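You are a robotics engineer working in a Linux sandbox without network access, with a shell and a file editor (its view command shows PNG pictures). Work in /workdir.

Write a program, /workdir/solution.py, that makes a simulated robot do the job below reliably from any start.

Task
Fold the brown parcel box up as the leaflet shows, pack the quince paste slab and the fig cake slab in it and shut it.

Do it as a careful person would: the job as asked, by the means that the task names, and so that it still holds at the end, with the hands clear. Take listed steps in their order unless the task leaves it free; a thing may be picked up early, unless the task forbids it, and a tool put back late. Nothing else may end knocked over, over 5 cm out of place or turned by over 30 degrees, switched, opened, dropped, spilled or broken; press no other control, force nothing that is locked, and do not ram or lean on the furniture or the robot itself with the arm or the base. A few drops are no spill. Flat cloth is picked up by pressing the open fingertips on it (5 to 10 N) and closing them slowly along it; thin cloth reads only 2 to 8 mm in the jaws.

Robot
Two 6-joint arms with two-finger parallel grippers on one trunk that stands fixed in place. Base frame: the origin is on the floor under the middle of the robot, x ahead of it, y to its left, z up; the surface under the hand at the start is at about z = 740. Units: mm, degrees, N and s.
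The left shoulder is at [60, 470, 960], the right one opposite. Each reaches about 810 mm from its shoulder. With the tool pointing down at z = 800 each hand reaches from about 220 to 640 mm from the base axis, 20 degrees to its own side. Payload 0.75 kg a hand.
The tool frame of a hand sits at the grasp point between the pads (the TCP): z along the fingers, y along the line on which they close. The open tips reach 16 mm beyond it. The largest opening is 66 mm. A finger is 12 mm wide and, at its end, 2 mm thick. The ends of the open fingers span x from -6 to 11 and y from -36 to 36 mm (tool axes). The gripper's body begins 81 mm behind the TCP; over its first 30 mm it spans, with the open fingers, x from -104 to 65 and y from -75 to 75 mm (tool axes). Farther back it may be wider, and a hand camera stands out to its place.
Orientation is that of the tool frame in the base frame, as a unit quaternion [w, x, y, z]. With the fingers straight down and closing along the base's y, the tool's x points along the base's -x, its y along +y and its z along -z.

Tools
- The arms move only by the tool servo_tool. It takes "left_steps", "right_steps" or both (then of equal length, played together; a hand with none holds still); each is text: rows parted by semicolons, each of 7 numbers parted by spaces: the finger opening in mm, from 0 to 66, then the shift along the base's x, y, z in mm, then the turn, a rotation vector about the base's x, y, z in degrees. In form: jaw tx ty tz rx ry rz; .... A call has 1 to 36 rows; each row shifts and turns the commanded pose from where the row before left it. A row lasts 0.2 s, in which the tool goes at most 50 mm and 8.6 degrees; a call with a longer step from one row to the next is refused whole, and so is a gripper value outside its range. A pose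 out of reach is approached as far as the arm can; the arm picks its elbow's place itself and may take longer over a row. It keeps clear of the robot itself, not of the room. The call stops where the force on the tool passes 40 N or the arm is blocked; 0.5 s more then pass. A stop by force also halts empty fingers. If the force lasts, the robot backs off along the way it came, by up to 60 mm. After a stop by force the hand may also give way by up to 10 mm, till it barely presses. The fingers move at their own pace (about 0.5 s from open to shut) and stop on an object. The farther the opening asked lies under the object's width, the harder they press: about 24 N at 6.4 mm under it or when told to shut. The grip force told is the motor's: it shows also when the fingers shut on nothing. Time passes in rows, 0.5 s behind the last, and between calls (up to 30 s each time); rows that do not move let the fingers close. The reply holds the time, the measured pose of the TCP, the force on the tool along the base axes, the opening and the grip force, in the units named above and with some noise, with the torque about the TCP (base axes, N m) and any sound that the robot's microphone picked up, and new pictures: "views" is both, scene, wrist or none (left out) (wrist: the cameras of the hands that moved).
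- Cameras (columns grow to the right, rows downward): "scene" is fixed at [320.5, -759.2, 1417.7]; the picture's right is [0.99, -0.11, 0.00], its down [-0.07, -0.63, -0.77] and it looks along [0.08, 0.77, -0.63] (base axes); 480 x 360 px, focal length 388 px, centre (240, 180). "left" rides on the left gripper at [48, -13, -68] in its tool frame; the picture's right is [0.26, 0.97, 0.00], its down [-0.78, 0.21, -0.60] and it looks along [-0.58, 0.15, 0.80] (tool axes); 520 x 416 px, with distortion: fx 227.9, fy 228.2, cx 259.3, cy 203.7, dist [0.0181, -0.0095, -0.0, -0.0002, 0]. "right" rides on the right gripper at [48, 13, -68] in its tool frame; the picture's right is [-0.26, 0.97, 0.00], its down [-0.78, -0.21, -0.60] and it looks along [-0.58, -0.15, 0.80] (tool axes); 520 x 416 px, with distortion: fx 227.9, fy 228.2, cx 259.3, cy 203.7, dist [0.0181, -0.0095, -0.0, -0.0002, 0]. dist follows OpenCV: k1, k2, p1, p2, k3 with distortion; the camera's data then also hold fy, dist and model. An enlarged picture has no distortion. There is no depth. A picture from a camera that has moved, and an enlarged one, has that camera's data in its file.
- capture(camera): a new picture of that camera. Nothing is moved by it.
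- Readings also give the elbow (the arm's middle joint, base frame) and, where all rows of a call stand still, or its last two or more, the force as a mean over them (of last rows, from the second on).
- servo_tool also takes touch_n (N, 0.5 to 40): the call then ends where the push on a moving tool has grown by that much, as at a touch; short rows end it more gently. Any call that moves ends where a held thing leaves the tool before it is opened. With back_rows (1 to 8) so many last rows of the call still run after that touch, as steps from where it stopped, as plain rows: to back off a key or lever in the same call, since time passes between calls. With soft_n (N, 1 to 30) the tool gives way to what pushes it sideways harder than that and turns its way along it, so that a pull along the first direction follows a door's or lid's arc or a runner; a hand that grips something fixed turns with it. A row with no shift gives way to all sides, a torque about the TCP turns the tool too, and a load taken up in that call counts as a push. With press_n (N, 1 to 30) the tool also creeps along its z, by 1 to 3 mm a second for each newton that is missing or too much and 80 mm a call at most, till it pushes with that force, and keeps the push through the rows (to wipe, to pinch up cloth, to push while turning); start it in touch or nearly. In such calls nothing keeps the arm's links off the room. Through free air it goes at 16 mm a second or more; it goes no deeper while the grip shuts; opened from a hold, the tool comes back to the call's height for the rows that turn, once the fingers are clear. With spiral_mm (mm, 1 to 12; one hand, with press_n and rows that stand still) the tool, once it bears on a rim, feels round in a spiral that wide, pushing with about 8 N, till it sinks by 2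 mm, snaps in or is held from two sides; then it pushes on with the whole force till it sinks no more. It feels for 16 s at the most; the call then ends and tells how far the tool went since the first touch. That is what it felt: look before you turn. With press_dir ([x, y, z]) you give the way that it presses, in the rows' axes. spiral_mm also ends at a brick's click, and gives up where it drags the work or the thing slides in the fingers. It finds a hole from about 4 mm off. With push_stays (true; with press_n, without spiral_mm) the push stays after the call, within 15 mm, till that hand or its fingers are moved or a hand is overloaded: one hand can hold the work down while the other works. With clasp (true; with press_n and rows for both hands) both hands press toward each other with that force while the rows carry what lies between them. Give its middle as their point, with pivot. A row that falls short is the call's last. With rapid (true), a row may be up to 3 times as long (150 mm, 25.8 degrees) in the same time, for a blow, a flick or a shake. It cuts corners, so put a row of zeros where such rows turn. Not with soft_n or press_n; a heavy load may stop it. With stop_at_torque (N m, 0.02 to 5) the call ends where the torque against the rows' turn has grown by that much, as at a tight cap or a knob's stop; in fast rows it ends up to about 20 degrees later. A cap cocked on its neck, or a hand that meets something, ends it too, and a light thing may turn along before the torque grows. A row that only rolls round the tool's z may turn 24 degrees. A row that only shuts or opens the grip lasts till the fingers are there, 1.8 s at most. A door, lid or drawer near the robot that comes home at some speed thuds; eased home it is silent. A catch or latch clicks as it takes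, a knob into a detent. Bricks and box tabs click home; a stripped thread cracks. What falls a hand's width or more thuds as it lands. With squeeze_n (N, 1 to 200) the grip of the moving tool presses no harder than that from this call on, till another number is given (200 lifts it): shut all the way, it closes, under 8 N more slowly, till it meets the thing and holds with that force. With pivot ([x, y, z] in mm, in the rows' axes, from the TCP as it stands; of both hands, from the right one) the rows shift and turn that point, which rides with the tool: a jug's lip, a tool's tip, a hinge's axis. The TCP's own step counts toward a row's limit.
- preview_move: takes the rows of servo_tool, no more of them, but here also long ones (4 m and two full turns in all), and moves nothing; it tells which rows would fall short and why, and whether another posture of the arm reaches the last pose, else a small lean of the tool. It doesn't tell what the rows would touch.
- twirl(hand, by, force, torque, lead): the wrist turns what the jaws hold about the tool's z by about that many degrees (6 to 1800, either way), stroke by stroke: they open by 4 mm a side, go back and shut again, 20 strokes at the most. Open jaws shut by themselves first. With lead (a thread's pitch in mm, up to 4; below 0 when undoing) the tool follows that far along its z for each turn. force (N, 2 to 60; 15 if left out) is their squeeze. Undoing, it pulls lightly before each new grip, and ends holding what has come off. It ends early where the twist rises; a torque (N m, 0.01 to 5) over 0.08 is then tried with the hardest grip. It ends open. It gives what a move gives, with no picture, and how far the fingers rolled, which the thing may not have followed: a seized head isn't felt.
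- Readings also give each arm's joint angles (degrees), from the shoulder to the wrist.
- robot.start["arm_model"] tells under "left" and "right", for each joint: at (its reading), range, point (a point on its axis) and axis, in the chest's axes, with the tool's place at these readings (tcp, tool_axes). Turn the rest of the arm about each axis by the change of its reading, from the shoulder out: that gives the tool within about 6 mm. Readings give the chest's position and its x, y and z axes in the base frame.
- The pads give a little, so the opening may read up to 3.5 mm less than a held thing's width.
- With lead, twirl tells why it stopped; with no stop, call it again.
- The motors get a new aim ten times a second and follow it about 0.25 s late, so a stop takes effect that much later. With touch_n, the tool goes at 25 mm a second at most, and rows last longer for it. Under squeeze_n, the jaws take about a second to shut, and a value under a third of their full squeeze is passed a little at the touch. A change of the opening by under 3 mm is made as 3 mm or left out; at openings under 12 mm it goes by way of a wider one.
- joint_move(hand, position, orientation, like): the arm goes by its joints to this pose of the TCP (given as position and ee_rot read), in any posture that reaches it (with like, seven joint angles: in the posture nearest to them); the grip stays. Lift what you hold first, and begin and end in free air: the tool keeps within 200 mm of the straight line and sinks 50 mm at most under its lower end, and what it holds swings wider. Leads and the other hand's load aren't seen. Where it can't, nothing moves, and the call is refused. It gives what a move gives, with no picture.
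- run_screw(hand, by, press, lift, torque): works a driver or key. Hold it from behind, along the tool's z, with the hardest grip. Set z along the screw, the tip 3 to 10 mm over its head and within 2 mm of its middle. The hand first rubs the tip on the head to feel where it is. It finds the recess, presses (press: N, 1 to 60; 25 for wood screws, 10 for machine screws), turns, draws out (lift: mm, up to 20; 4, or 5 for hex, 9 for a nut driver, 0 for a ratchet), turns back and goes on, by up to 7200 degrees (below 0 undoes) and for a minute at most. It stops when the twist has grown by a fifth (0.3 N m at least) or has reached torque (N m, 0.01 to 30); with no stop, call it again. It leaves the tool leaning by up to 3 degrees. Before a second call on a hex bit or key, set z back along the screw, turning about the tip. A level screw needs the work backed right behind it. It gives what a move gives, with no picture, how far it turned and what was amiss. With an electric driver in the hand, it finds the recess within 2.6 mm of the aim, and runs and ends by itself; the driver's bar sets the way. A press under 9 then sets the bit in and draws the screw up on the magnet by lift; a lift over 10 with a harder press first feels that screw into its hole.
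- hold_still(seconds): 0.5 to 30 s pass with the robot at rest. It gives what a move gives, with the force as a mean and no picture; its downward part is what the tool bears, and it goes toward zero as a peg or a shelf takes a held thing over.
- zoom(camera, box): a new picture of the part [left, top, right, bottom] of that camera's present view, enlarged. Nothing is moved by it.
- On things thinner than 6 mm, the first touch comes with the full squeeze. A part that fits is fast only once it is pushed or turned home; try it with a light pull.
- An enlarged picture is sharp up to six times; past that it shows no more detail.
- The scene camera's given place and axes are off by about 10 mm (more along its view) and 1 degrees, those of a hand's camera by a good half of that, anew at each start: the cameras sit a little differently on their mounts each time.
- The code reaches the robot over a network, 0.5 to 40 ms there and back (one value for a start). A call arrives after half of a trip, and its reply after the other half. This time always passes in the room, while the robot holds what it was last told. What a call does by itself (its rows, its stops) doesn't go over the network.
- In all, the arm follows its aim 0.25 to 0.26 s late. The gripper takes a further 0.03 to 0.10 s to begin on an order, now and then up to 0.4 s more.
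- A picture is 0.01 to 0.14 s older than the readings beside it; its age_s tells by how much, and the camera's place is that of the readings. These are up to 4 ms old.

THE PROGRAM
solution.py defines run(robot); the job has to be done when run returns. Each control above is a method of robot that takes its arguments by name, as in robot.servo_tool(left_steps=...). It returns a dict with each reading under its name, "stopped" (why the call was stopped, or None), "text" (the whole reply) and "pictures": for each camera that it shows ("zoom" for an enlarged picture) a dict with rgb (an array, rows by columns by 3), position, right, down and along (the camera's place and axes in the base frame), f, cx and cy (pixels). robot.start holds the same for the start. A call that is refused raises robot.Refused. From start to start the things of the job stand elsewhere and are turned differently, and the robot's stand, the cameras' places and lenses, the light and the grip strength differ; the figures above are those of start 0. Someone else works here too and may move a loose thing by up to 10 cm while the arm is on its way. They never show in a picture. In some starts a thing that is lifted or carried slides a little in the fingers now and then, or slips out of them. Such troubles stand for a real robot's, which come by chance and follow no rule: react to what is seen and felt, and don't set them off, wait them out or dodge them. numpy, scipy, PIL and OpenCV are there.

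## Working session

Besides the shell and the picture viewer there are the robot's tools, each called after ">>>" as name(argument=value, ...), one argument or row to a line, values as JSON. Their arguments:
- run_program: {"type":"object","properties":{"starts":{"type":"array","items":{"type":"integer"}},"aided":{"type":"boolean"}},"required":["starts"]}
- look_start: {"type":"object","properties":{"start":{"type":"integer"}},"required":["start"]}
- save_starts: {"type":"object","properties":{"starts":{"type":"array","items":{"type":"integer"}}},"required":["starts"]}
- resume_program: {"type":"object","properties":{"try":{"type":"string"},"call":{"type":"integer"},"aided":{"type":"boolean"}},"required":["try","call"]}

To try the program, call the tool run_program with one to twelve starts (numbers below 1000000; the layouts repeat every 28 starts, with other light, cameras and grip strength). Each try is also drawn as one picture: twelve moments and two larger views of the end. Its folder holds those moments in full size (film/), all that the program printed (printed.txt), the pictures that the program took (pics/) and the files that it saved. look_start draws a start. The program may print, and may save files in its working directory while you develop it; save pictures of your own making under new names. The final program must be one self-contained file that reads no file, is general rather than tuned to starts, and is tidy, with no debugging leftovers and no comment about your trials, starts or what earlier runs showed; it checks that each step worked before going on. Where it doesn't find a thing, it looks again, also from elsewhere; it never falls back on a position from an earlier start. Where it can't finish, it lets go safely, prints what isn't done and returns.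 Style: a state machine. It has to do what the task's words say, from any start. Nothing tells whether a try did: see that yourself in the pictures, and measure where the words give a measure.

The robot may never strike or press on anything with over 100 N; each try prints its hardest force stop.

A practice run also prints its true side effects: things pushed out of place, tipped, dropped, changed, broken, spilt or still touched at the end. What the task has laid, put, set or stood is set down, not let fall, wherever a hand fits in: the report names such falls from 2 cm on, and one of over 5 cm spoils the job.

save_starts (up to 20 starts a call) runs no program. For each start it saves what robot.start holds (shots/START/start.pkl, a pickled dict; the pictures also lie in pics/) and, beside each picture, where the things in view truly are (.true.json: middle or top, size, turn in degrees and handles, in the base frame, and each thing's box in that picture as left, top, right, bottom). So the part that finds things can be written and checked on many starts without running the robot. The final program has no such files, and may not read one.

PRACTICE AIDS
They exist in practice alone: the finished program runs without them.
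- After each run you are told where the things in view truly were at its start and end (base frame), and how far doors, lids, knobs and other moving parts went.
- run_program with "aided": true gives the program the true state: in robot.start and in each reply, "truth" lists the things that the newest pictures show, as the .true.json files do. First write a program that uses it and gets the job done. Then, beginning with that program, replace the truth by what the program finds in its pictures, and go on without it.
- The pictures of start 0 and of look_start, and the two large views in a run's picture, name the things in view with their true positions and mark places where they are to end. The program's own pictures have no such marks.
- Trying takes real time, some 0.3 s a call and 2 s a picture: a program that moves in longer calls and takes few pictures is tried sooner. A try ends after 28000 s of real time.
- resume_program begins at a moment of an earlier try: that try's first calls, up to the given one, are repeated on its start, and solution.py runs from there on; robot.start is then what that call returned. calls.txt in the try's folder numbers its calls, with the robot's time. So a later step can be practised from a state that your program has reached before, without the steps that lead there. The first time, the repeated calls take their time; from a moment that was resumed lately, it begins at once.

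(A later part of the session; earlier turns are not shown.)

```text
truly, at the end (base frame, mm): brown parcel box left wall top middle [338.0, -30.0, 806.0], turned to 94.2 degrees (shut 90.0, open 0.0); brown parcel box right wall top middle [346.0, -220.0, 807.0], turned to 89.9 degrees (shut 90.0, open 0.0); brown parcel box left outer wall middle [338.0, -27.0, 774.0], turned to 89.6 degrees (shut 90.0, open 0.0); brown parcel box right outer wall middle [346.0, -224.0, 774.0], turned to 89.6 degrees (shut 90.0, open 0.0); brown parcel box right lid wing middle [347.0, -211.0, 780.0], turned to 93.5 degrees (shut 90.0, open 0.0); brown parcel box left lid wing middle [339.0, -42.0, 781.0], turned to 99.4 degrees (shut 90.0, open 0.0); brown parcel box left inner wall middle [338.0, -34.0, 774.0], turned to 85.1 degrees (shut 90.0, open 0.0); brown parcel box right inner wall middle [346.0, -217.0, 775.0], turned to 89.5 degrees (shut 90.0, open 0.0); brown parcel box lid middle [342.0, -125.0, 804.0], turned to 91.3 degrees (shut 90.0, open 0.0); brown parcel box front wall middle [285.0, -128.0, 774.0], turned to 89.2 degrees (shut 90.0, open 0.0); brown parcel box tuck flap middle [288.0, -128.0, 773.0], turned to 88.3 degrees (shut 90.0, open 0.0); brown parcel box back wall middle [398.0, -123.0, 774.0], turned to 91.2 degrees (shut 90.0, open 0.0)
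truly, parts that move: brown parcel box right front ear turns from 90 (shut) to 0 (open) degrees: -0 at the start, -19.1 to 172 on the way, 89.5 at the end; brown parcel box right outer wall turns from 90 (shut) to 0 (open) degrees: -0 at the start, -2.2 to 90.4 on the way, 89.6 at the end; brown parcel box right wall top turns from 90 (shut) to 0 (open) degrees: 0 at the start, 0 to 98.4 on the way, 89.9 at the end; brown parcel box right inner wall turns from 90 (shut) to 0 (open) degrees: 0 at the start, 0 to 107.9 on the way, 89.5 at the end; brown parcel box right back ear turns from 90 (shut) to 0 (open) degrees: 0 at the start, 0 to 172 on the way, 89.5 at the end; brown parcel box front wall turns from 90 (shut) to 0 (open) degrees: 0 at the start, 0 to 144.5 on the way, 89.2 at the end; brown parcel box back wall turns from 90 (shut) to 0 (open) degrees: -0 at the start, -0 to 92.4 on the way, 91.2 at the end; brown parcel box right lid wing turns from 90 (shut) to 0 (open) degrees: 0 at the start, -0.2 to 172 on the way, 93.5 at the end
The box is folded, packed and shut.

start 107: the program ran to its end; ended at 680 s after 320 calls; force stops 0; side effects: none; picture: runs/115_start107/film.png
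truly, at the start (base frame, mm): brown parcel box middle [309.0, 26.0, 741.0], turned -67.0 degrees; quince paste slab middle [472.0, 377.0, 750.0], turned 162.0 degrees; brown parcel box inside top [313.0, 28.0, 743.0], turned -67.0 degrees; fig cake slab middle [312.0, -262.0, 750.0], turned 79.0 degrees; brown parcel box left lid wing middle [428.0, 198.0, 741.0], turned to 0.0 degrees (shut 90.0, open 0.0); brown parcel box right front ear middle [276.0, -118.0, 741.0], turned to -0.0 degrees (shut 90.0, open 0.0); brown parcel box front wall middle [228.0, -8.0, 741.0], turned to 0.0 degrees (shut 90.0, open 0.0); brown parcel box right outer wall middle [361.0, -94.0, 741.0], turned to -0.0 degrees (shut 90.0, open 0.0); brown parcel box left back ear middle [343.0, 171.0, 741.0], turned to 0.0 degrees (shut 90.0, open 0.0); brown parcel box right wall top middle [375.0, -127.0, 741.0], turned to 0.0 degrees (shut 90.0, open 0.0); brown parcel box right inner wall middle [389.0, -160.0, 741.0], turned to 0.0 degrees (shut 90.0, open 0.0); brown parcel box right back ear middle [437.0, -50.0, 741.0], turned to 0.0 degrees (shut 90.0, open 0.0); brown parcel box lid middle [472.0, 96.0, 741.0], turned to -0.0 degrees (shut 90.0, open 0.0); brown parcel box tuck flap middle [549.0, 128.0, 741.0], turned to -0.0 degrees (shut 90.0, open 0.0); brown parcel box back wall middle [391.0, 61.0, 741.0], turned to -0.0 degrees (shut 90.0, open 0.0); brown parcel box left inner wall middle [230.0, 212.0, 741.0], turned to 0.0 degrees (shut 90.0, open 0.0)
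truly, at the end (base frame, mm): brown parcel box left wall top middle [322.0, -20.0, 806.0], turned to 93.8 degrees (shut 90.0, open 0.0); brown parcel box right wall top middle [329.0, -210.0, 806.0], turned to 91.3 degrees (shut 90.0, open 0.0); brown parcel box left outer wall middle [322.0, -17.0, 774.0], turned to 89.6 degrees (shut 90.0, open 0.0); brown parcel box right outer wall middle [329.0, -214.0, 774.0], turned to 89.6 degrees (shut 90.0, open 0.0); brown parcel box right lid wing middle [329.0, -201.0, 780.0], turned to 93.7 degrees (shut 90.0, open 0.0); brown parcel box left inner wall middle [322.0, -24.0, 774.0], turned to 85.6 degrees (shut 90.0, open 0.0); brown parcel box left lid wing middle [324.0, -32.0, 781.0], turned to 99.9 degrees (shut 90.0, open 0.0); brown parcel box right inner wall middle [328.0, -207.0, 774.0], turned to 88.1 degrees (shut 90.0, open 0.0); brown parcel box lid middle [326.0, -115.0, 804.0], turned to 91.3 degrees (shut 90.0, open 0.0); brown parcel box front wall middle [269.0, -117.0, 774.0], turned to 89.3 degrees (shut 90.0, open 0.0); brown parcel box tuck flap middle [272.0, -117.0, 773.0], turned to 88.3 degrees (shut 90.0, open 0.0); brown parcel box back wall middle [381.0, -113.0, 774.0], turned to 91.1 degrees (shut 90.0, open 0.0)
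truly, parts that move: brown parcel box left lid wing turns from 90 (shut) to 0 (open) degrees: 0 at the start, 0 to 172 on the way, 99.9 at the end; brown parcel box right front ear turns from 90 (shut) to 0 (open) degrees: -0 at the start, -21.4 to 172 on the way, 89.5 at the end; brown parcel box front wall turns from 90 (shut) to 0 (open) degrees: 0 at the start, 0 to 145.3 on the way, 89.3 at the end; brown parcel box right outer wall turns from 90 (shut) to 0 (open) degrees: -0 at the start, -3.2 to 90.4 on the way, 89.6 at the end; brown parcel box left back ear turns from 90 (shut) to 0 (open) degrees: 0 at the start, 0 to 172 on the way, 89.5 at the end; brown parcel box right wall top turns from 90 (shut) to 0 (open) degrees: 0 at the start, -0.2 to 98.3 on the way, 91.3 at the end; brown parcel box right inner wall turns from 90 (shut) to 0 (open) degrees: 0 at the start, -0.1 to 106.7 on the way, 88.1 at the end; brown parcel box right back ear turns from 90 (shut) to 0 (open) degrees: 0 at the start, 0 to 172 on the way, 89.5 at the end
The box is folded, packed and shut.

start 108: the program ran to its end; ended at 696 s after 336 calls; force stops 0; side effects: none; picture: runs/115_start108/film.png
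truly, at the start (base frame, mm): brown parcel box middle [321.0, 7.0, 741.0], turned -102.0 degrees; quince paste slab middle [347.0, 306.0, 750.0], turned -134.0 degrees; brown parcel box inside top [325.0, 6.0, 743.0], turned -102.0 degrees; fig cake slab middle [452.0, -274.0, 750.0], turned -135.0 degrees; brown parcel box left inner wall middle [363.0, 205.0, 741.0], turned to 0.0 degrees (shut 90.0, open 0.0); brown parcel box left wall top middle [355.0, 170.0, 741.0], turned to 0.0 degrees (shut 90.0, open 0.0); brown parcel box right back ear middle [382.0, -129.0, 741.0], turned to 0.0 degrees (shut 90.0, open 0.0); brown parcel box left outer wall middle [348.0, 135.0, 741.0], turned to -0.0 degrees (shut 90.0, open 0.0); brown parcel box right wall top middle [287.0, -156.0, 741.0], turned to 0.0 degrees (shut 90.0, open 0.0); brown parcel box right outer wall middle [294.0, -121.0, 741.0], turned to -0.0 degrees (shut 90.0, open 0.0); brown parcel box right inner wall middle [280.0, -191.0, 741.0], turned to 0.0 degrees (shut 90.0, open 0.0); brown parcel box right lid wing middle [471.0, -138.0, 741.0], turned to 0.0 degrees (shut 90.0, open 0.0); brown parcel box left back ear middle [432.0, 106.0, 741.0], turned to 0.0 degrees (shut 90.0, open 0.0); brown parcel box left front ear middle [260.0, 142.0, 741.0], turned to -0.0 degrees (shut 90.0, open 0.0); brown parcel box back wall middle [408.0, -11.0, 741.0], turned to -0.0 degrees (shut 90.0, open 0.0); brown parcel box left lid wing middle [517.0, 79.0, 741.0], turned to 0.0 degrees (shut 90.0, open 0.0)
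truly, at the end (base frame, mm): brown parcel box left wall top middle [330.0, -26.0, 806.0], turned to 94.0 degrees (shut 90.0, open 0.0); brown parcel box right wall top middle [330.0, -216.0, 807.0], turned to 86.1 degrees (shut 90.0, open 0.0); brown parcel box left outer wall middle [330.0, -23.0, 774.0], turned to 89.6 degrees (shut 90.0, open 0.0); brown parcel box right outer wall middle [330.0, -220.0, 774.0], turned to 89.6 degrees (shut 90.0, open 0.0); brown parcel box left lid wing middle [332.0, -38.0, 780.0], turned to 99.3 degrees (shut 90.0, open 0.0); brown parcel box left inner wall middle [330.0, -30.0, 774.0], turned to 85.4 degrees (shut 90.0, open 0.0); brown parcel box right lid wing middle [331.0, -207.0, 780.0], turned to 93.0 degrees (shut 90.0, open 0.0); brown parcel box right inner wall middle [330.0, -213.0, 775.0], turned to 93.2 degrees (shut 90.0, open 0.0); brown parcel box lid middle [331.0, -121.0, 804.0], turned to 91.3 degrees (shut 90.0, open 0.0); brown parcel box front wall middle [273.0, -121.0, 774.0], turned to 89.3 degrees (shut 90.0, open 0.0); brown parcel box tuck flap middle [276.0, -121.0, 773.0], turned to 88.3 degrees (shut 90.0, open 0.0); brown parcel box back wall middle [386.0, -121.0, 774.0], turned to 91.1 degrees (shut 90.0, open 0.0)
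truly, parts that move: brown parcel box left inner wall turns from 90 (shut) to 0 (open) degrees: 0 at the start, 0 to 111.7 on the way, 85.4 at the end; brown parcel box left wall top turns from 90 (shut) to 0 (open) degrees: 0 at the start, 0 to 96.5 on the way, 94 at the end; brown parcel box right back ear turns from 90 (shut) to 0 (open) degrees: 0 at the start, 0 to 172 on the way, 89.5 at the end; brown parcel box left outer wall turns from 90 (shut) to 0 (open) degrees: -0 at the start, -0 to 90.7 on the way, 89.6 at the end; brown parcel box right wall top turns from 90 (shut) to 0 (open) degrees: 0 at the start, 0 to 98.5 on the way, 86.1 at the end; brown parcel box right outer wall turns from 90 (shut) to 0 (open) degrees: -0 at the start, -2.2 to 90.4 on the way, 89.6 at the end; brown parcel box right inner wall turns from 90 (shut) to 0 (open) degrees: 0 at the start, 0 to 107 on the way, 93.2 at the end; brown parcel box right lid wing turns from 90 (shut) to 0 (open) degrees: 0 at the start, 0 to 172 on the way, 93 at the end
The box is folded, packed and shut.

start 109: the program ran to its end; ended at 718 s after 346 calls; force stops 0; side effects: none; picture: runs/115_start109/film.png
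truly, at the start (base frame, mm): brown parcel box middle [336.0, -10.0, 741.0], turned -120.0 degrees; quince paste slab middle [440.0, 335.0, 750.0], turned 20.0 degrees; brown parcel box inside top [339.0, -12.0, 743.0], turned -120.0 degrees; fig cake slab middle [566.0, -344.0, 750.0], turned 138.0 degrees; brown parcel box left front ear middle [319.0, 137.0, 741.0], turned to -0.0 degrees (shut 90.0, open 0.0); brown parcel box left outer wall middle [401.0, 103.0, 741.0], turned to -0.0 degrees (shut 90.0, open 0.0); brown parcel box left wall top middle [419.0, 134.0, 741.0], turned to 0.0 degrees (shut 90.0, open 0.0); brown parcel box left inner wall middle [436.0, 165.0, 741.0], turned to 0.0 degrees (shut 90.0, open 0.0); brown parcel box front wall middle [259.0, 34.0, 741.0], turned to 0.0 degrees (shut 90.0, open 0.0); brown parcel box left back ear middle [472.0, 50.0, 741.0], turned to 0.0 degrees (shut 90.0, open 0.0); brown parcel box back wall middle [413.0, -55.0, 741.0], turned to -0.0 degrees (shut 90.0, open 0.0); brown parcel box right front ear middle [200.0, -71.0, 741.0], turned to -0.0 degrees (shut 90.0, open 0.0); brown parcel box left lid wing middle [544.0, -2.0, 741.0], turned to 0.0 degrees (shut 90.0, open 0.0); brown parcel box right outer wall middle [271.0, -124.0, 741.0], turned to -0.0 degrees (shut 90.0, open 0.0); brown parcel box lid middle [489.0, -98.0, 741.0], turned to -0.0 degrees (shut 90.0, open 0.0); brown parcel box right back ear middle [352.0, -158.0, 741.0], turned to 0.0 degrees (shut 90.0, open 0.0)
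truly, at the end (base frame, mm): brown parcel box left wall top middle [347.0, -20.0, 806.0], turned to 93.7 degrees (shut 90.0, open 0.0); brown parcel box right wall top middle [353.0, -210.0, 807.0], turned to 81.3 degrees (shut 90.0, open 0.0); brown parcel box left outer wall middle [347.0, -17.0, 774.0], turned to 89.6 degrees (shut 90.0, open 0.0); brown parcel box left inner wall middle [347.0, -24.0, 774.0], turned to 85.7 degrees (shut 90.0, open 0.0); brown parcel box left lid wing middle [349.0, -32.0, 781.0], turned to 100.1 degrees (shut 90.0, open 0.0); brown parcel box right outer wall middle [353.0, -213.0, 774.0], turned to 89.6 degrees (shut 90.0, open 0.0); brown parcel box right lid wing middle [354.0, -200.0, 780.0], turned to 94.1 degrees (shut 90.0, open 0.0); brown parcel box right inner wall middle [353.0, -206.0, 776.0], turned to 98.0 degrees (shut 90.0, open 0.0); brown parcel box lid middle [350.0, -115.0, 804.0], turned to 91.2 degrees (shut 90.0, open 0.0); brown parcel box front wall middle [293.0, -117.0, 774.0], turned to 89.2 degrees (shut 90.0, open 0.0); brown parcel box tuck flap middle [296.0, -117.0, 773.0], turned to 88.4 degrees (shut 90.0, open 0.0); brown parcel box back wall middle [406.0, -113.0, 774.0], turned to 91.2 degrees (shut 90.0, open 0.0)
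truly, parts that move: brown parcel box left front ear turns from 90 (shut) to 0 (open) degrees: -0 at the start, -21.8 to 172 on the way, 89.5 at the end; brown parcel box left outer wall turns from 90 (shut) to 0 (open) degrees: -0 at the start, -0 to 90.4 on the way, 89.6 at the end; brown parcel box left wall top turns from 90 (shut) to 0 (open) degrees: 0 at the start, 0 to 98.3 on the way, 93.7 at the end; brown parcel box left inner wall turns from 90 (shut) to 0 (open) degrees: 0 at the start, 0 to 111.1 on the way, 85.7 at the end; brown parcel box front wall turns from 90 (shut) to 0 (open) degrees: 0 at the start, 0 to 145.5 on the way, 89.2 at the end; brown parcel box left back ear turns from 90 (shut) to 0 (open) degrees: 0 at the start, 0 to 172 on the way, 89.5 at the end; brown parcel box back wall turns from 90 (shut) to 0 (open) degrees: -0 at the start, -0 to 92.4 on the way, 91.2 at the end; brown parcel box right front ear turns from 90 (shut) to 0 (open) degrees: -0 at the start, -21.8 to 172 on the way, 89.5 at the end
The box is folded, packed and shut.

start 110: the program ran to its end; ended at 689 s after 329 calls; force stops 0; side effects: none; picture: runs/115_start110/film.png
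truly, at the start (base frame, mm): brown parcel box middle [320.0, -4.0, 741.0], turned -118.0 degrees; quince paste slab middle [451.0, 351.0, 750.0], turned 135.0 degrees; brown parcel box inside top [324.0, -6.0, 743.0], turned -118.0 degrees; fig cake slab middle [587.0, -351.0, 750.0], turned -100.0 degrees; brown parcel box left front ear middle [298.0, 143.0, 741.0], turned to -0.0 degrees (shut 90.0, open 0.0); brown parcel box front wall middle [242.0, 37.0, 741.0], turned to 0.0 degrees (shut 90.0, open 0.0); brown parcel box left outer wall middle [381.0, 112.0, 741.0], turned to -0.0 degrees (shut 90.0, open 0.0); brown parcel box left wall top middle [398.0, 144.0, 741.0], turned to 0.0 degrees (shut 90.0, open 0.0); brown parcel box left inner wall middle [414.0, 175.0, 741.0], turned to 0.0 degrees (shut 90.0, open 0.0); brown parcel box right front ear middle [187.0, -69.0, 741.0], turned to -0.0 degrees (shut 90.0, open 0.0); brown parcel box left back ear middle [453.0, 62.0, 741.0], turned to 0.0 degrees (shut 90.0, open 0.0); brown parcel box back wall middle [399.0, -45.0, 741.0], turned to -0.0 degrees (shut 90.0, open 0.0); brown parcel box right outer wall middle [259.0, -120.0, 741.0], turned to -0.0 degrees (shut 90.0, open 0.0); brown parcel box right wall top middle [242.0, -152.0, 741.0], turned to 0.0 degrees (shut 90.0, open 0.0); brown parcel box right back ear middle [342.0, -151.0, 741.0], turned to 0.0 degrees (shut 90.0, open 0.0); brown parcel box left lid wing middle [528.0, 12.0, 741.0], turned to 0.0 degrees (shut 90.0, open 0.0)
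truly, at the end (base frame, mm): brown parcel box right wall top middle [342.0, -215.0, 807.0], turned to 86.5 degrees (shut 90.0, open 0.0); brown parcel box left wall top middle [336.0, -25.0, 806.0], turned to 93.8 degrees (shut 90.0, open 0.0); brown parcel box left outer wall middle [336.0, -21.0, 774.0], turned to 89.6 degrees (shut 90.0, open 0.0); brown parcel box right outer wall middle [342.0, -218.0, 774.0], turned to 89.6 degrees (shut 90.0, open 0.0); brown parcel box right lid wing middle [342.0, -205.0, 780.0], turned to 95.1 degrees (shut 90.0, open 0.0); brown parcel box right inner wall middle [342.0, -211.0, 775.0], turned to 92.9 degrees (shut 90.0, open 0.0); brown parcel box left lid wing middle [338.0, -36.0, 780.0], turned to 98.7 degrees (shut 90.0, open 0.0); brown parcel box left inner wall middle [337.0, -28.0, 774.0], turned to 85.6 degrees (shut 90.0, open 0.0); brown parcel box lid middle [339.0, -120.0, 804.0], turned to 91.3 degrees (shut 90.0, open 0.0); brown parcel box front wall middle [282.0, -121.0, 774.0], turned to 89.3 degrees (shut 90.0, open 0.0); brown parcel box tuck flap middle [285.0, -121.0, 773.0], turned to 88.3 degrees (shut 90.0, open 0.0); brown parcel box back wall middle [395.0, -118.0, 774.0], turned to 91.1 degrees (shut 90.0, open 0.0)
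truly, parts that move: brown parcel box left front ear turns from 90 (shut) to 0 (open) degrees: -0 at the start, -23 to 172 on the way, 89.6 at the end; brown parcel box front wall turns from 90 (shut) to 0 (open) degrees: 0 at the start, 0 to 146 on the way, 89.3 at the end; brown parcel box left outer wall turns from 90 (shut) to 0 (open) degrees: -0 at the start, -0 to 90.4 on the way, 89.6 at the end; brown parcel box left wall top turns from 90 (shut) to 0 (open) degrees: 0 at the start, 0 to 97.9 on the way, 93.8 at the end; brown parcel box left inner wall turns from 90 (shut) to 0 (open) degrees: 0 at the start, 0 to 109.5 on the way, 85.6 at the end; brown parcel box right front ear turns from 90 (shut) to 0 (open) degrees: -0 at the start, -23 to 172 on the way, 89.5 at the end; brown parcel box left back ear turns from 90 (shut) to 0 (open) degrees: 0 at the start, 0 to 172 on the way, 89.5 at the end; brown parcel box back wall turns from 90 (shut) to 0 (open) degrees: -0 at the start, -0 to 92.4 on the way, 91.1 at the end
The box is folded, packed and shut.

start 111: the program ran to its end; ended at 694 s after 331 calls; force stops 0; side effects: none; picture: runs/115_start111/film.png
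truly, at the start (base frame, mm): brown parcel box middle [293.0, -139.0, 741.0], turned -99.0 degrees; quince paste slab middle [508.0, 264.0, 750.0], turned 53.0 degrees; brown parcel box inside top [297.0, -139.0, 743.0], turned -99.0 degrees; fig cake slab middle [395.0, -464.0, 750.0], turned 92.0 degrees; brown parcel box right lid wing middle [451.0, -275.0, 741.0], turned to 0.0 degrees (shut 90.0, open 0.0); brown parcel box right back ear middle [362.0, -270.0, 741.0], turned to 0.0 degrees (shut 90.0, open 0.0); brown parcel box right inner wall middle [263.0, -339.0, 741.0], turned to 0.0 degrees (shut 90.0, open 0.0); brown parcel box right wall top middle [268.0, -304.0, 741.0], turned to 0.0 degrees (shut 90.0, open 0.0); brown parcel box right outer wall middle [273.0, -268.0, 741.0], turned to -0.0 degrees (shut 90.0, open 0.0); worm cooler middle [282.0, 895.0, 788.0], turned -90.0 degrees; brown parcel box lid middle [467.0, -165.0, 741.0], turned to -0.0 degrees (shut 90.0, open 0.0); brown parcel box back wall middle [381.0, -152.0, 741.0], turned to -0.0 degrees (shut 90.0, open 0.0); brown parcel box tuck flap middle [550.0, -177.0, 741.0], turned to -0.0 degrees (shut 90.0, open 0.0); swan neck pipe middle [480.0, 949.0, 820.0], turned -90.0 degrees; brown parcel box right front ear middle [188.0, -244.0, 741.0], turned to -0.0 degrees (shut 90.0, open 0.0); pipe rest middle [480.0, 945.0, 791.0], turned -90.0 degrees
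truly, at the end (base frame, mm): brown parcel box left wall top middle [343.0, -25.0, 806.0], turned to 94.9 degrees (shut 90.0, open 0.0); brown parcel box right wall top middle [355.0, -215.0, 807.0], turned to 88.6 degrees (shut 90.0, open 0.0); brown parcel box left outer wall middle [342.0, -21.0, 774.0], turned to 89.6 degrees (shut 90.0, open 0.0); brown parcel box left lid wing middle [345.0, -37.0, 781.0], turned to 99.6 degrees (shut 90.0, open 0.0); brown parcel box left inner wall middle [343.0, -28.0, 774.0], turned to 84.5 degrees (shut 90.0, open 0.0); brown parcel box right outer wall middle [355.0, -218.0, 774.0], turned to 89.6 degrees (shut 90.0, open 0.0); brown parcel box right lid wing middle [355.0, -205.0, 780.0], turned to 92.4 degrees (shut 90.0, open 0.0); brown parcel box right inner wall middle [355.0, -211.0, 775.0], turned to 90.7 degrees (shut 90.0, open 0.0); brown parcel box lid middle [349.0, -120.0, 804.0], turned to 91.3 degrees (shut 90.0, open 0.0); brown parcel box front wall middle [292.0, -123.0, 774.0], turned to 89.3 degrees (shut 90.0, open 0.0); brown parcel box tuck flap middle [295.0, -123.0, 773.0], turned to 88.3 degrees (shut 90.0, open 0.0); brown parcel box back wall middle [404.0, -116.0, 774.0], turned to 91.1 degrees (shut 90.0, open 0.0)
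truly, parts that move: brown parcel box right lid wing turns from 90 (shut) to 0 (open) degrees: 0 at the start, 0 to 172 on the way, 92.4 at the end; brown parcel box right back ear turns from 90 (shut) to 0 (open) degrees: 0 at the start, 0 to 172 on the way, 89.5 at the end; brown parcel box right inner wall turns from 90 (shut) to 0 (open) degrees: 0 at the start, 0 to 107.3 on the way, 90.7 at the end; brown parcel box right wall top turns from 90 (shut) to 0 (open) degrees: 0 at the start, 0 to 98.2 on the way, 88.6 at the end; brown parcel box right outer wall turns from 90 (shut) to 0 (open) degrees: -0 at the start, -2.2 to 90.4 on the way, 89.6 at the end; brown parcel box lid turns from 90 (shut) to 0 (open) degrees: -0 at the start, -1.5 to 91.3 on the way, 91.3 at the end; brown parcel box back wall turns from 90 (shut) to 0 (open) degrees: -0 at the start, -0 to 92.4 on the way, 91.1 at the end; brown parcel box tuck flap turns from 90 (shut) to 0 (open) degrees: -0 at the start, -0 to 115.1 on the way, 88.3 at the end
fig cake slab packed: the fig cake slab is not where it was
The box is folded, packed and shut.

start 112: the program ran to its end; ended at 699 s after 334 calls; force stops 0; side effects: none; picture: runs/115_start112/film.png
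truly, at the start (base frame, mm): brown parcel box middle [331.0, 38.0, 741.0], turned -89.0 degrees; quince paste slab middle [463.0, 295.0, 750.0], turned -106.0 degrees; brown parcel box inside top [335.0, 38.0, 743.0], turned -89.0 degrees; fig cake slab middle [377.0, -335.0, 750.0], turned -114.0 degrees; brown parcel box left wall top middle [327.0, 205.0, 741.0], turned to 0.0 degrees (shut 90.0, open 0.0); brown parcel box left outer wall middle [328.0, 169.0, 741.0], turned to -0.0 degrees (shut 90.0, open 0.0); brown parcel box left inner wall middle [326.0, 240.0, 741.0], turned to 0.0 degrees (shut 90.0, open 0.0); brown parcel box left back ear middle [416.0, 160.0, 741.0], turned to 0.0 degrees (shut 90.0, open 0.0); brown parcel box left front ear middle [241.0, 156.0, 741.0], turned to -0.0 degrees (shut 90.0, open 0.0); brown parcel box left lid wing middle [505.0, 153.0, 741.0], turned to 0.0 degrees (shut 90.0, open 0.0); brown parcel box right inner wall middle [335.0, -164.0, 741.0], turned to 0.0 degrees (shut 90.0, open 0.0); brown parcel box right wall top middle [334.0, -129.0, 741.0], turned to 0.0 degrees (shut 90.0, open 0.0); brown parcel box right outer wall middle [334.0, -93.0, 741.0], turned to -0.0 degrees (shut 90.0, open 0.0); brown parcel box back wall middle [420.0, 40.0, 741.0], turned to -0.0 degrees (shut 90.0, open 0.0); brown parcel box right front ear middle [246.0, -84.0, 741.0], turned to -0.0 degrees (shut 90.0, open 0.0); brown parcel box right back ear middle [421.0, -80.0, 741.0], turned to 0.0 degrees (shut 90.0, open 0.0)
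truly, at the end (base frame, mm): brown parcel box right wall top middle [352.0, -217.0, 807.0], turned to 87.8 degrees (shut 90.0, open 0.0); brown parcel box left wall top middle [337.0, -27.0, 806.0], turned to 93.7 degrees (shut 90.0, open 0.0); brown parcel box right outer wall middle [352.0, -220.0, 774.0], turned to 89.6 degrees (shut 90.0, open 0.0); brown parcel box left outer wall middle [337.0, -24.0, 774.0], turned to 89.6 degrees (shut 90.0, open 0.0); brown parcel box right lid wing middle [353.0, -207.0, 780.0], turned to 92.5 degrees (shut 90.0, open 0.0); brown parcel box right inner wall middle [352.0, -213.0, 775.0], turned to 91.6 degrees (shut 90.0, open 0.0); brown parcel box left lid wing middle [339.0, -39.0, 780.0], turned to 98.5 degrees (shut 90.0, open 0.0); brown parcel box left inner wall middle [337.0, -31.0, 774.0], turned to 85.7 degrees (shut 90.0, open 0.0); brown parcel box lid middle [345.0, -122.0, 804.0], turned to 91.5 degrees (shut 90.0, open 0.0); brown parcel box front wall middle [288.0, -126.0, 774.0], turned to 89.3 degrees (shut 90.0, open 0.0); brown parcel box tuck flap middle [291.0, -126.0, 773.0], turned to 88.1 degrees (shut 90.0, open 0.0); brown parcel box back wall middle [400.0, -117.0, 774.0], turned to 90.9 degrees (shut 90.0, open 0.0)
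truly, parts that move: brown parcel box left wall top turns from 90 (shut) to 0 (open) degrees: 0 at the start, 0 to 98.4 on the way, 93.7 at the end; brown parcel box left outer wall turns from 90 (shut) to 0 (open) degrees: -0 at the start, -0 to 90.4 on the way, 89.6 at the end; brown parcel box left inner wall turns from 90 (shut) to 0 (open) degrees: 0 at the start, 0 to 109.7 on the way, 85.7 at the end; brown parcel box left back ear turns from 90 (shut) to 0 (open) degrees: 0 at the start, 0 to 172 on the way, 89.5 at the end; brown parcel box left front ear turns from 90 (shut) to 0 (open) degrees: -0 at the start, -20.8 to 172 on the way, 89.5 at the end; brown parcel box left lid wing turns from 90 (shut) to 0 (open) degrees: 0 at the start, -0.8 to 172 on the way, 98.5 at the end; brown parcel box right inner wall turns from 90 (shut) to 0 (open) degrees: 0 at the start, 0 to 111.5 on the way, 91.6 at the end; brown parcel box right wall top turns from 90 (shut) to 0 (open) degrees: 0 at the start, -0.1 to 99.1 on the way, 87.8 at the end
The box is folded, packed and shut.
```

```bash
cd /workdir && cmp solution.py final_115.py && ls runs | grep '^115' && ls runs/115_start101 runs/115_start101/film && ls runs/115_start101/pics | wc -l && cat tools/pics.py && cat runs/115_start101/printed.txt
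```

```text
115_start101
115_start102
115_start103
115_start104
115_start105
115_start106
115_start107
115_start108
115_start109
115_start110
115_start111
115_start112
runs/115_start101:
calls.txt
film
film.png
pics
printed.txt
solution.py

runs/115_start101/film:
00_0s.png
01_18s.png
02_57s.png
03_87s.png
04_111s.png
05_163s.png
06_205s.png
07_288s.png
08_364s.png
09_456s.png
10_635s.png
11_699s.png
222
"""pics.py RUNDIR first last -> sheet of the pictures taken by those calls"""
import sys,glob,re,json
sys.path.insert(0,'/workdir/tools'); from sheet import sheet
d='/workdir/runs/'+sys.argv[1]; a,b=int(sys.argv[2]),int(sys.argv[3])
calls=[int(l.split()[0]) for l in open(d+'/calls.txt') if re.match(r'\d+ ',l) and l.split()[-1] in('capture','zoom')]
fs=sorted(glob.glob(d+'/pics/*.png'),key=lambda f:int(f.split('/')[-1].split('_')[0]))
n=min(len(fs),len(calls)); m=list(zip(calls[-n:],fs[-n:])); sel=[(c,f) for c,f in m if a<=c<=b]
print([(c,f.split('/')[-1]) for c,f in sel]); w=int(sys.argv[4]) if len(sys.argv)>4 else 520
sheet([f for c,f in sel],'/workdir/v/a.png',min(len(sel),1560//w),w,int(w*.8))
The box is folded, packed and shut.
```

```bash
cd /workdir && sed -n 1,420p solution.py
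```

```text
"""Fold the parcel box from its flat blank, pack the two slabs in it and shut it.

A jointed model of the box is fitted to the pictures after every step. The state machine at the end of this file
always works on the first goal that the model does not show as reached.
"""
import re
from collections import Counter, namedtuple
from functools import partial

import cv2
import numpy as np
from scipy.spatial.transform import Rotation

TABLE = 740.0
HANDS = ('left', 'right')
SIDE = {'left': 1, 'right': -1}
TIP = np.array([3.5, 0.0, 16.5])  # middle of the fingertips' ends, from the TCP, in tool axes
UP = np.array([0.0, 0.0, 1.0])


def unit(v):
    v = np.asarray(v, float)
    return v / np.linalg.norm(v)


def sind(a):
    return np.sin(np.radians(a))


def cosd(a):
    return np.cos(np.radians(a))


def rotv(v):
    """Rotation matrix of a rotation vector in degrees."""
    return cv2.Rodrigues(np.radians(np.asarray(v, float)))[0]


def log_rot(R):
    """Rotation vector, in degrees, of a rotation matrix."""
    return np.degrees(Rotation.from_matrix(R).as_rotvec())


def quat_rot(q):
    return Rotation.from_quat([q[1], q[2], q[3], q[0]]).as_matrix()


def frame(z, x):
    """Tool axes with the given z, and x as near as can be to the one given."""
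    y = unit(np.cross(z, x))
    return np.column_stack([np.cross(y, z), y, z])


def nearest_rotation(M):
    U, _, V = np.linalg.svd(M)
    return U @ V


# ---------------------------------------------------------------- the box
# Box axes: origin under the middle of the floor panel, u toward the lid, v to the left, z up.
# A box state is a dict of x, y, yaw and the angle of each crease (0 is flat); that of the base is how far
# the box has tipped over backward.

def mirrored(points):
    return list(points) + [(u, -v) for u, v in points[::-1]]


def cut_blank():
    """Panel name -> (parent, point on its crease, crease axis, outline on the flat blank)."""
    panels = {
        'base': (None, (56.5, 0), (0, 1), mirrored([(-56.5, 98.2), (56.5, 98.2)])),
        'front': ('base', (-56.5, 0), (0, 1),
                  mirrored([(-111, 3), (-114, 8), (-121.4, 10.8), (-121.4, 95), (-56.5, 95)])),
        'back': ('base', (56.5, 0), (0, -1), mirrored([(56.5, 95), (121.6, 95)])),
        'lid': ('back', (121.6, 0), (0, -1), mirrored([(121.6, 87.6), (231.6, 87.6)])),
        'flap': ('lid', (231.4, 0), (0, -1),
                 mirrored([(231.6, 82.5), (272.4, 82.4), (282.1, 79.7), (288.3, 72.1), (290.4, 61.7)])),
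    }
    ear = [(59.6, 95), (59.8, 143.5), (63.3, 146.9), (103.8, 146.8), (117.6, 122.3), (119.3, 95)]
    outer = [(-57, 98.2), (-58.3, 102), (-58.3, 163.3), (58.3, 163.3), (58.3, 102), (57, 98.2)]
    top = [(-54, 163.3), (-53.7, 170.1), (53.7, 170.1), (54, 163.3)]
    half = [(-53.7, 170.1), (-50.9, 231.8), (-40.4, 231.8), (-39, 234.6), (-20.8, 234.6), (-19.4, 231.8)]
    inner = half + [(-u, v) for u, v in half[::-1]]
    wing = [(124.4, 87.6), (126.1, 98.2), (131.1, 109.1), (140.6, 120.6), (153.8, 131.8), (170.9, 142.6),
            (205.4, 142.8), (224.9, 87.6)]
    for side, s in SIDE.items():
        for name, parent, crease, points in (
                ('outer', 'base', 98.2, outer), ('top', side + ' outer', 163.3, top),
                ('inner', side + ' top', 170.1, inner), ('front ear', 'front', 95, [(-u, v) for u, v in ear[::-1]]),
                ('back ear', 'back', 95, ear), ('wing', 'lid', 87.2, wing)):
            panels[f'{side} {name}'] = (parent, (0, s * crease), (s, 0), [(u, s * v) for u, v in points[::s]])
    return panels


PANELS = cut_blank()
NAMES = list(PANELS)
CARD = 3.0
FLAP_REST = 62  # the flap springs back to this angle after it has been bent
LOCKED, SPRUNG = (90, 81, 98), (43, 48, 55)  # the three creases of a rolled side, with its tabs in and with them out


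def side_at(side, angles):
    return {f'{side} {panel}': angle for panel, angle in zip(('outer', 'top', 'inner'), angles)}


def placed(box):
    """Panel name -> (R, t), which carries a point of the flat blank to its place in the room."""
    out = {}
    for name, (parent, at, axis, _) in PANELS.items():
        R, t = out[parent] if parent else (rotv([0, 0, box['yaw']]), np.array([box['x'], box['y'], TABLE]))
        Q = rotv(np.array([*axis, 0.0]) * box.get(name, 0))
        pivot = np.array([*at, CARD / 2])
        out[name] = (R @ Q, t + R @ (pivot - Q @ pivot))
    return out


def edge_samples(step=5.0):
    rows = []
    for i, name in enumerate(NAMES):
        points = np.array(PANELS[name][3], float)
        for a, b in zip(points, np.roll(points, -1, 0)):
            n = int(round(np.linalg.norm(b - a) / step))
            rows += [(i, *(a + (b - a) * (j + 0.5) / n), *unit(b - a)) for j in range(n)]
    rows = np.array(rows)
    return rows[:, 0].astype(int), rows[:, 1:3], rows[:, 3:5]


EDGE_PANEL, EDGE_AT, EDGE_DIR = edge_samples()


def to_room(places, panel, points):
    R = np.array([places[n][0] for n in NAMES])[panel]
    t = np.array([places[n][1] for n in NAMES])[panel]
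    return np.einsum('nij,nj->ni', R, points) + t


def outline(places, name, z):
    points = np.array(PANELS[name][3], float)
    R, t = places[name]
    return np.c_[points, np.full(len(points), z)] @ R.T + t


# ---------------------------------------------------------------- seeing

TABLE_COLOUR = np.array([150, 168, 186], np.float32)


def white_balance(rgb):
    """Gains that give the table top, the bluest of the bright things in a picture, its usual colour."""
    pixels = cv2.blur(rgb, (3, 3))[::4, ::4].reshape(-1, 3).astype(np.float32)
    pixels = pixels[pixels.sum(1) > 0.6 * np.percentile(pixels.sum(1), 85)]
    warm = (pixels[:, 0] - pixels[:, 2]) / pixels.sum(1)
    return TABLE_COLOUR / np.median(pixels[warm < np.percentile(warm, 15) + 0.04], axis=0)


class View:
    """One picture, freed of distortion, with the camera's pose (R, p) and simple colour maps."""

    def __init__(self, picture, camera, gains):
        self.camera = camera
        self.f = float(picture['f'])
        self.centre = np.array([picture['cx'], picture['cy']], float)
        self.rgb = picture['rgb']
        if picture.get('dist') is not None:
            K = np.array([[self.f, 0, self.centre[0]], [0, picture['fy'], self.centre[1]], [0, 0, 1]])
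            square = K.copy()
            square[1, 1] = self.f
            self.rgb = cv2.undistort(self.rgb, K, np.asarray(picture['dist'], float), None, square)
        self.R = nearest_rotation(np.column_stack([picture['right'], picture['down'], picture['along']]))
        self.p = np.array(picture['position'], float)
        self.told = (self.R, self.p)
        self.colour = cv2.GaussianBlur(self.rgb * gains, (0, 0), 0.7)
        r, g, b = cv2.split(self.colour)
        total = r + g + b + 12
        self.warm, self.red, self.contrast = (r - b) / total, (r - g) / total, r - b
        bluish = total[(self.warm < -0.03) & (total > 0.5 * np.percentile(total, 85))]
        self.light = total / (np.median(bluish) if len(bluish) > 2000 else TABLE_COLOUR.sum())
        self.card = ((self.warm > 0.07) & (self.light > 0.27) & (self.red < 0.75 * self.warm)).astype(np.float32)
        self.table = ((self.warm < -0.005) & (self.light > 0.47)).astype(np.float32)

    def project(self, points, pose=None):
        R, p = pose or (self.R, self.p)
        local = (points - p) @ R
        return self.centre - 0.5 + self.f * local[..., :2] / np.maximum(local[..., 2:], 5), local[..., 2]

    def on_level(self, xy, height):
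        """Where the rays through these pixels meet a level plane at that height over the table."""
        rays = np.c_[(xy - self.centre + 0.5) / self.f, np.ones(len(xy))] @ self.R.T
        return (self.p + rays * (TABLE + height - self.p[2]) / np.minimum(rays[:, 2:], -1e-3))[:, :2]

    @staticmethod
    def sample(image, xy):
        xy = xy.astype(np.float32)
        return cv2.remap(image, xy[..., 0], xy[..., 1], cv2.INTER_LINEAR, borderMode=cv2.BORDER_CONSTANT)

    def paint(self, mask, polygon):
        depth = (polygon - self.p) @ self.R[:, 2] - 10
        kept = []
        for i in range(len(polygon)):
            j = (i + 1) % len(polygon)
            if depth[i] > 0:
                kept.append(polygon[i])
            if depth[i] * depth[j] < 0:
                kept.append(polygon[i] + (polygon[j] - polygon[i]) * depth[i] / (depth[i] - depth[j]))
        if len(kept) > 2:
            cv2.fillPoly(mask, [np.round(self.project(np.array(kept))[0] * 8).astype(np.int32)], 1, shift=3)

    def silhouette(self, places):
        mask = np.zeros(self.warm.shape, np.uint8)
        for name in NAMES:
            for z in (0, CARD):
                self.paint(mask, outline(places, name, z))
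        return mask.astype(np.float32)

    def match(self, places, reach):
        """Pair points on the model's silhouette with card-to-table steps up to reach pixels away."""
        def pixels(flat, z):
            return self.project(to_room(places, EDGE_PANEL, np.c_[flat, np.full(len(flat), z)]))

        (under, depth), (over, _), (ahead, _) = pixels(EDGE_AT, 0), pixels(EDGE_AT, CARD), pixels(EDGE_AT + EDGE_DIR, CARD)
        along = ahead - over
        length = np.maximum(np.linalg.norm(along, axis=1), 1e-6)
        normal = np.c_[along[:, 1], -along[:, 0]] / length[:, None]
        mask = self.silhouette(places)
        gap = 2.5 + np.abs(((over - under) * normal).sum(1))[:, None] / 2
        plus, minus = (self.sample(mask, ((under + over) / 2 + s * gap * normal)[None])[0] for s in (1, -1))
        normal *= np.where(plus > minus, -1, 1)[:, None]
        upper = ((over - under) * normal).sum(1) > 0
        edge = np.where(upper[:, None], over, under)
        inside = ((edge > 3) & (edge < np.array(mask.shape[::-1]) - 4)).all(1)
        index = np.nonzero((np.minimum(plus, minus) < 0.1) & inside & (depth > 20) & (length * depth / self.f > 0.2))[0]
        if not len(index):
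            return index, np.zeros((0, 3)), np.zeros((0, 2)), np.zeros((0, 2))
        k = np.arange(-reach - 3, reach + 4)
        line = edge[index, None] + k[None, :, None] * normal[index, None]
        card, table = self.sample(self.card, line) > 0.5, self.sample(self.table, line) > 0.5
        value = self.sample(self.contrast, line)
        clean = card[:, :-6] & card[:, 1:-5] & table[:, 5:-1] & table[:, 6:]
        score = np.where(clean, (value[:, 2:-4] - value[:, 4:-2]) / (1 + (k[3:-3] / reach) ** 2), 0)
        row, best = np.arange(len(index)), score.argmax(1)
        high, low = value[row, best + 1], value[row, best + 5]
        part = sum(np.clip((value[row, best + m] - low) / np.maximum(high - low, 1), 0, 1) for m in (2, 3, 4))
        found = edge[index] + (k[best + 3] - 1.5 + part)[:, None] * normal[index]
        got = score[row, best] > 0
        index = index[got]
        return EDGE_PANEL[index], np.c_[EDGE_AT[index], CARD * upper[index]], found[got], normal[index]

    def misfit(self, places, matches, pose=None):
        panel, points, found, normal = matches
        return ((self.project(to_room(places, panel, points), pose)[0] - found) * normal).sum(1)


def robust_step(residual, x, sigma, width):
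    """One Gauss-Newton step on pixel residuals, with a Cauchy loss and a zero-mean prior on x."""
    r = residual(x)
    J = np.column_stack([(residual(x + 0.02 * e) - r) / 0.02 for e in np.eye(len(x))])
    step = np.zeros(len(x))
    for scale in (3, 3, 1, 1, 1, 1):
        w = 0.25 / width ** 2 / (1 + ((r + J @ step) / (scale * width)) ** 2)
        A = J.T @ (J * w[:, None]) + np.diag(1 / sigma ** 2)
        step = -np.linalg.solve(A, J.T @ (w * r) + x / sigma ** 2)
    return x + step


def fit_box(box, views, free, camera_sigmas, reaches):
    """Fit the values named in free (name -> prior spread) and each camera's pose to the silhouettes.

    Returns the new box state and the number of edge points that agree."""
    keys = list(free)
    sigma = np.r_[[free[k] for k in keys], np.repeat(camera_sigmas, 3)]
    start = [(v.R, v.p) for v in views]

    def state(x):
        return {**box, **{k: box.get(k, 0) + d for k, d in zip(keys, x)}}

    def pose(x, i):
        d = x[len(keys) + 6 * i:][:6]
        return rotv(d[3:]) @ start[i][0], start[i][1] + d[:3]

    def residual(x):
        places = placed(state(x))
        return np.concatenate([v.misfit(places, v.matches, pose(x, i)) for i, v in enumerate(views)])

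    x = np.zeros(len(sigma))
    for reach in reaches:
        places = placed(state(x))
        for v in views:
            v.matches = v.match(places, reach)
        x = robust_step(residual, x, sigma, max(0.8, reach / 4))
        for i, v in enumerate(views):
            v.R, v.p = pose(x, i)
    return state(x), int((np.abs(residual(x)) < 1.2).sum())


def shows(view, box):
    """Whether the box's edges can be matched in a view whose camera pose is only roughly known."""
    return fit_box(box, [view], {}, [(15, 4)], (30, 24, 16, 10, 6, 4, 3))[1] > 60


def overlap(box, views):
    """How much more card than table the views show inside the box's silhouette."""
    places = placed(box)
    return sum(float(np.vdot(v.silhouette(places), v.card - v.table)) for v in views)


def climb(box, views):
    """Move the box about until its silhouette covers the most card and the least table."""
    best = overlap(box, views)
    for scale in (24, 8, 3):
        for _ in range(20):
            trials = [{**box, key: box[key] + scale * step} for key in ('x', 'y', 'yaw')
                      for step in ((0.3, -0.3) if key == 'yaw' else (1, -1))]
            scores = [overlap(trial, views) for trial in trials]
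            if max(scores) <= best:
                break
            best, box = max(scores), trials[int(np.argmax(scores))]
    return box


def postures(box, crease, angle):
    """The ways the box can lie with a crease at that angle: with its back wall low, it may have tipped over onto that
    wall; with its lid low, the flap may be inside; a side that stands upright by itself is locked."""
    box = {**box, crease: angle}
    if crease == 'back' and angle < 60:
        return [{**box, 'base': 0}, {**box, 'base': angle}]
    if crease == 'lid':
        return [{**box, 'flap': flap} for flap, possible in ((FLAP_REST, angle < 76), (180 - angle, angle > 58)) if possible]
    if crease.endswith('outer') and angle > 80:
        return [{**box, **side_at(crease.split()[0], LOCKED)}]
    return [box]


def track_box(box, views, moved):
    """The box's new state after the creases named in moved were worked."""
    before = dict(box)
    for _ in range(2):
        for key in moved:
            last = before.get(key, 0)
            angles = (last, *np.arange(0 if key == 'lid' else max(0, last - 8), 95, 4))
            trials = [trial for a in angles for trial in postures(box, key, a)]
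            box = max(trials, key=lambda state: overlap(state, views) - 2 * abs(state[key] - last))
        tipped = np.linspace(0, box.get('back', 0), 7) if box.get('back', 0) < 60 else [0]
        box = max(({**box, 'base': a} for a in tipped), key=lambda state: overlap(state, views) - 30 * state['base'])
        box = climb(box, views)
    free = {'x': 5, 'y': 5, 'yaw': 2, **{key: 2 for key in NAMES if box.get(key, 0) > 3}, **{key: 8 for key in moved}}
    sigmas = [(0.7, 0.25) if view.camera in HANDS else (1.0, 0.05) for view in views]
    return fit_box(box, views, free, sigmas, (12, 8, 5, 4, 3))[0]


CELL = 4.0
GRID_X, GRID_Y = np.arange(-100, 900, CELL), np.arange(-700, 700, CELL)


def from_above(view, image, height):
    """An image of the view laid on a level grid (rows along x, columns along y) at that height."""
    grid = np.stack(np.broadcast_arrays(GRID_X[:, None], GRID_Y[None, :], TABLE + height), -1)
    xy, depth = view.project(grid)
    return view.sample(image, xy) * (depth > 20)


def search_blank(views):
    """Coarse place of the flat blank: the best overlap of its shape with card-coloured parts of the table."""
    evidence = sum(from_above(v, v.card - v.table, CARD) for v in views).astype(np.float32)
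    half = 80
    best = (0, None)
    for yaw in range(-180, 180, 4):
        places = placed({'x': 0, 'y': 0, 'yaw': yaw})
        shape = np.zeros((2 * half + 1,) * 2, np.uint8)
        for name in NAMES:
            cv2.fillPoly(shape, [np.round(outline(places, name, 0)[:, 1::-1] / CELL + half).astype(np.int32)], 1)
        rim = cv2.dilate(shape, np.ones((15, 15), np.uint8))
        score = cv2.matchTemplate(evidence, 2 * shape.astype(np.float32) - rim, cv2.TM_CCORR)
        i, j = np.unravel_index(score.argmax(), score.shape)
        if score[i, j] > max(best[0], 0.25 * shape.sum()):
            best = (score[i, j], {'x': GRID_X[i + half], 'y': GRID_Y[j + half], 'yaw': float(yaw)})
    return best[1]


SLABS = ('quince paste slab', 'fig cake slab')
SLAB_TOP = 21
REACH = 700  # nothing farther ahead than this can be picked up
ROUND_LABEL = np.array([(s * u, t * v, 0) for u, v in ((36, 4), (36, 14), (20, 19), (7, 19)) for s in (1, -1) for t in (1, -1)])


def pale_patches(view):
    """Outlines of patches that are paler than what lies round them; the first measure tells cream from glare."""
    red, green, blue = cv2.split(view.colour)
    for pale in (3 * green - red - blue, blue):
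        palest = cv2.dilate(pale, np.ones((31, 31)))
        for share in (0.8, 0.5, 0.7, 0.6):
            contours, _ = cv2.findContours((pale > share * palest).astype(np.uint8), cv2.RETR_LIST, cv2.CHAIN_APPROX_NONE)
            yield from (contour[:, 0] for contour in contours if cv2.contourArea(contour, True) < -30)


def find_slabs(view, lift=0):
    """Slab name -> (x, y, yaw) of slabs that far over the table, found by the label on an orange or dark brown top."""
    found, (red, _, blue) = {}, cv2.split(view.colour)
    for patch in pale_patches(view):
        points = view.on_level(patch, SLAB_TOP + lift).astype(np.float32)
        (x, y), (long, wide), yaw = cv2.minAreaRect(points)
        if long < wide:
            long, wide, yaw = wide, long, yaw + 90
        if x > REACH or not (51 < long < 65 and 26 < wide < 37 and cv2.contourArea(cv2.convexHull(points)) > 0.9 * long * wide):
            continue
        on, beside = (view.project(marks @ rotv([0, 0, yaw]).T + [x, y, TABLE + SLAB_TOP + lift])[0][None]
                      for marks in (0.68 * ROUND_LABEL, ROUND_LABEL))
        reds, blues = (view.sample(image, beside) / np.median(view.sample(image, on)) for image in (red, blue))
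        if reds.min() > 0 and np.median(blues) < 0.5 and np.median(reds - blues) > 0.03:
            found[SLABS[int(np.median(reds - blues) < 0.35)]] = np.array([x, y, yaw])
    return found


# ---------------------------------------------------------------- moving

JOINTS = [0, 1, 3, 4, 5, 6]
DEAD_BAND = np.array([0.18, 1.05, 0.47, 0.15, 0.25, 0.1])  # degrees that friction keeps each joint behind its aim
STIFFNESS = np.array([2200, 3200, 5000, 1200, 5000, 300.0])  # N mm for each degree off the aim


class Hitch(Exception):
```

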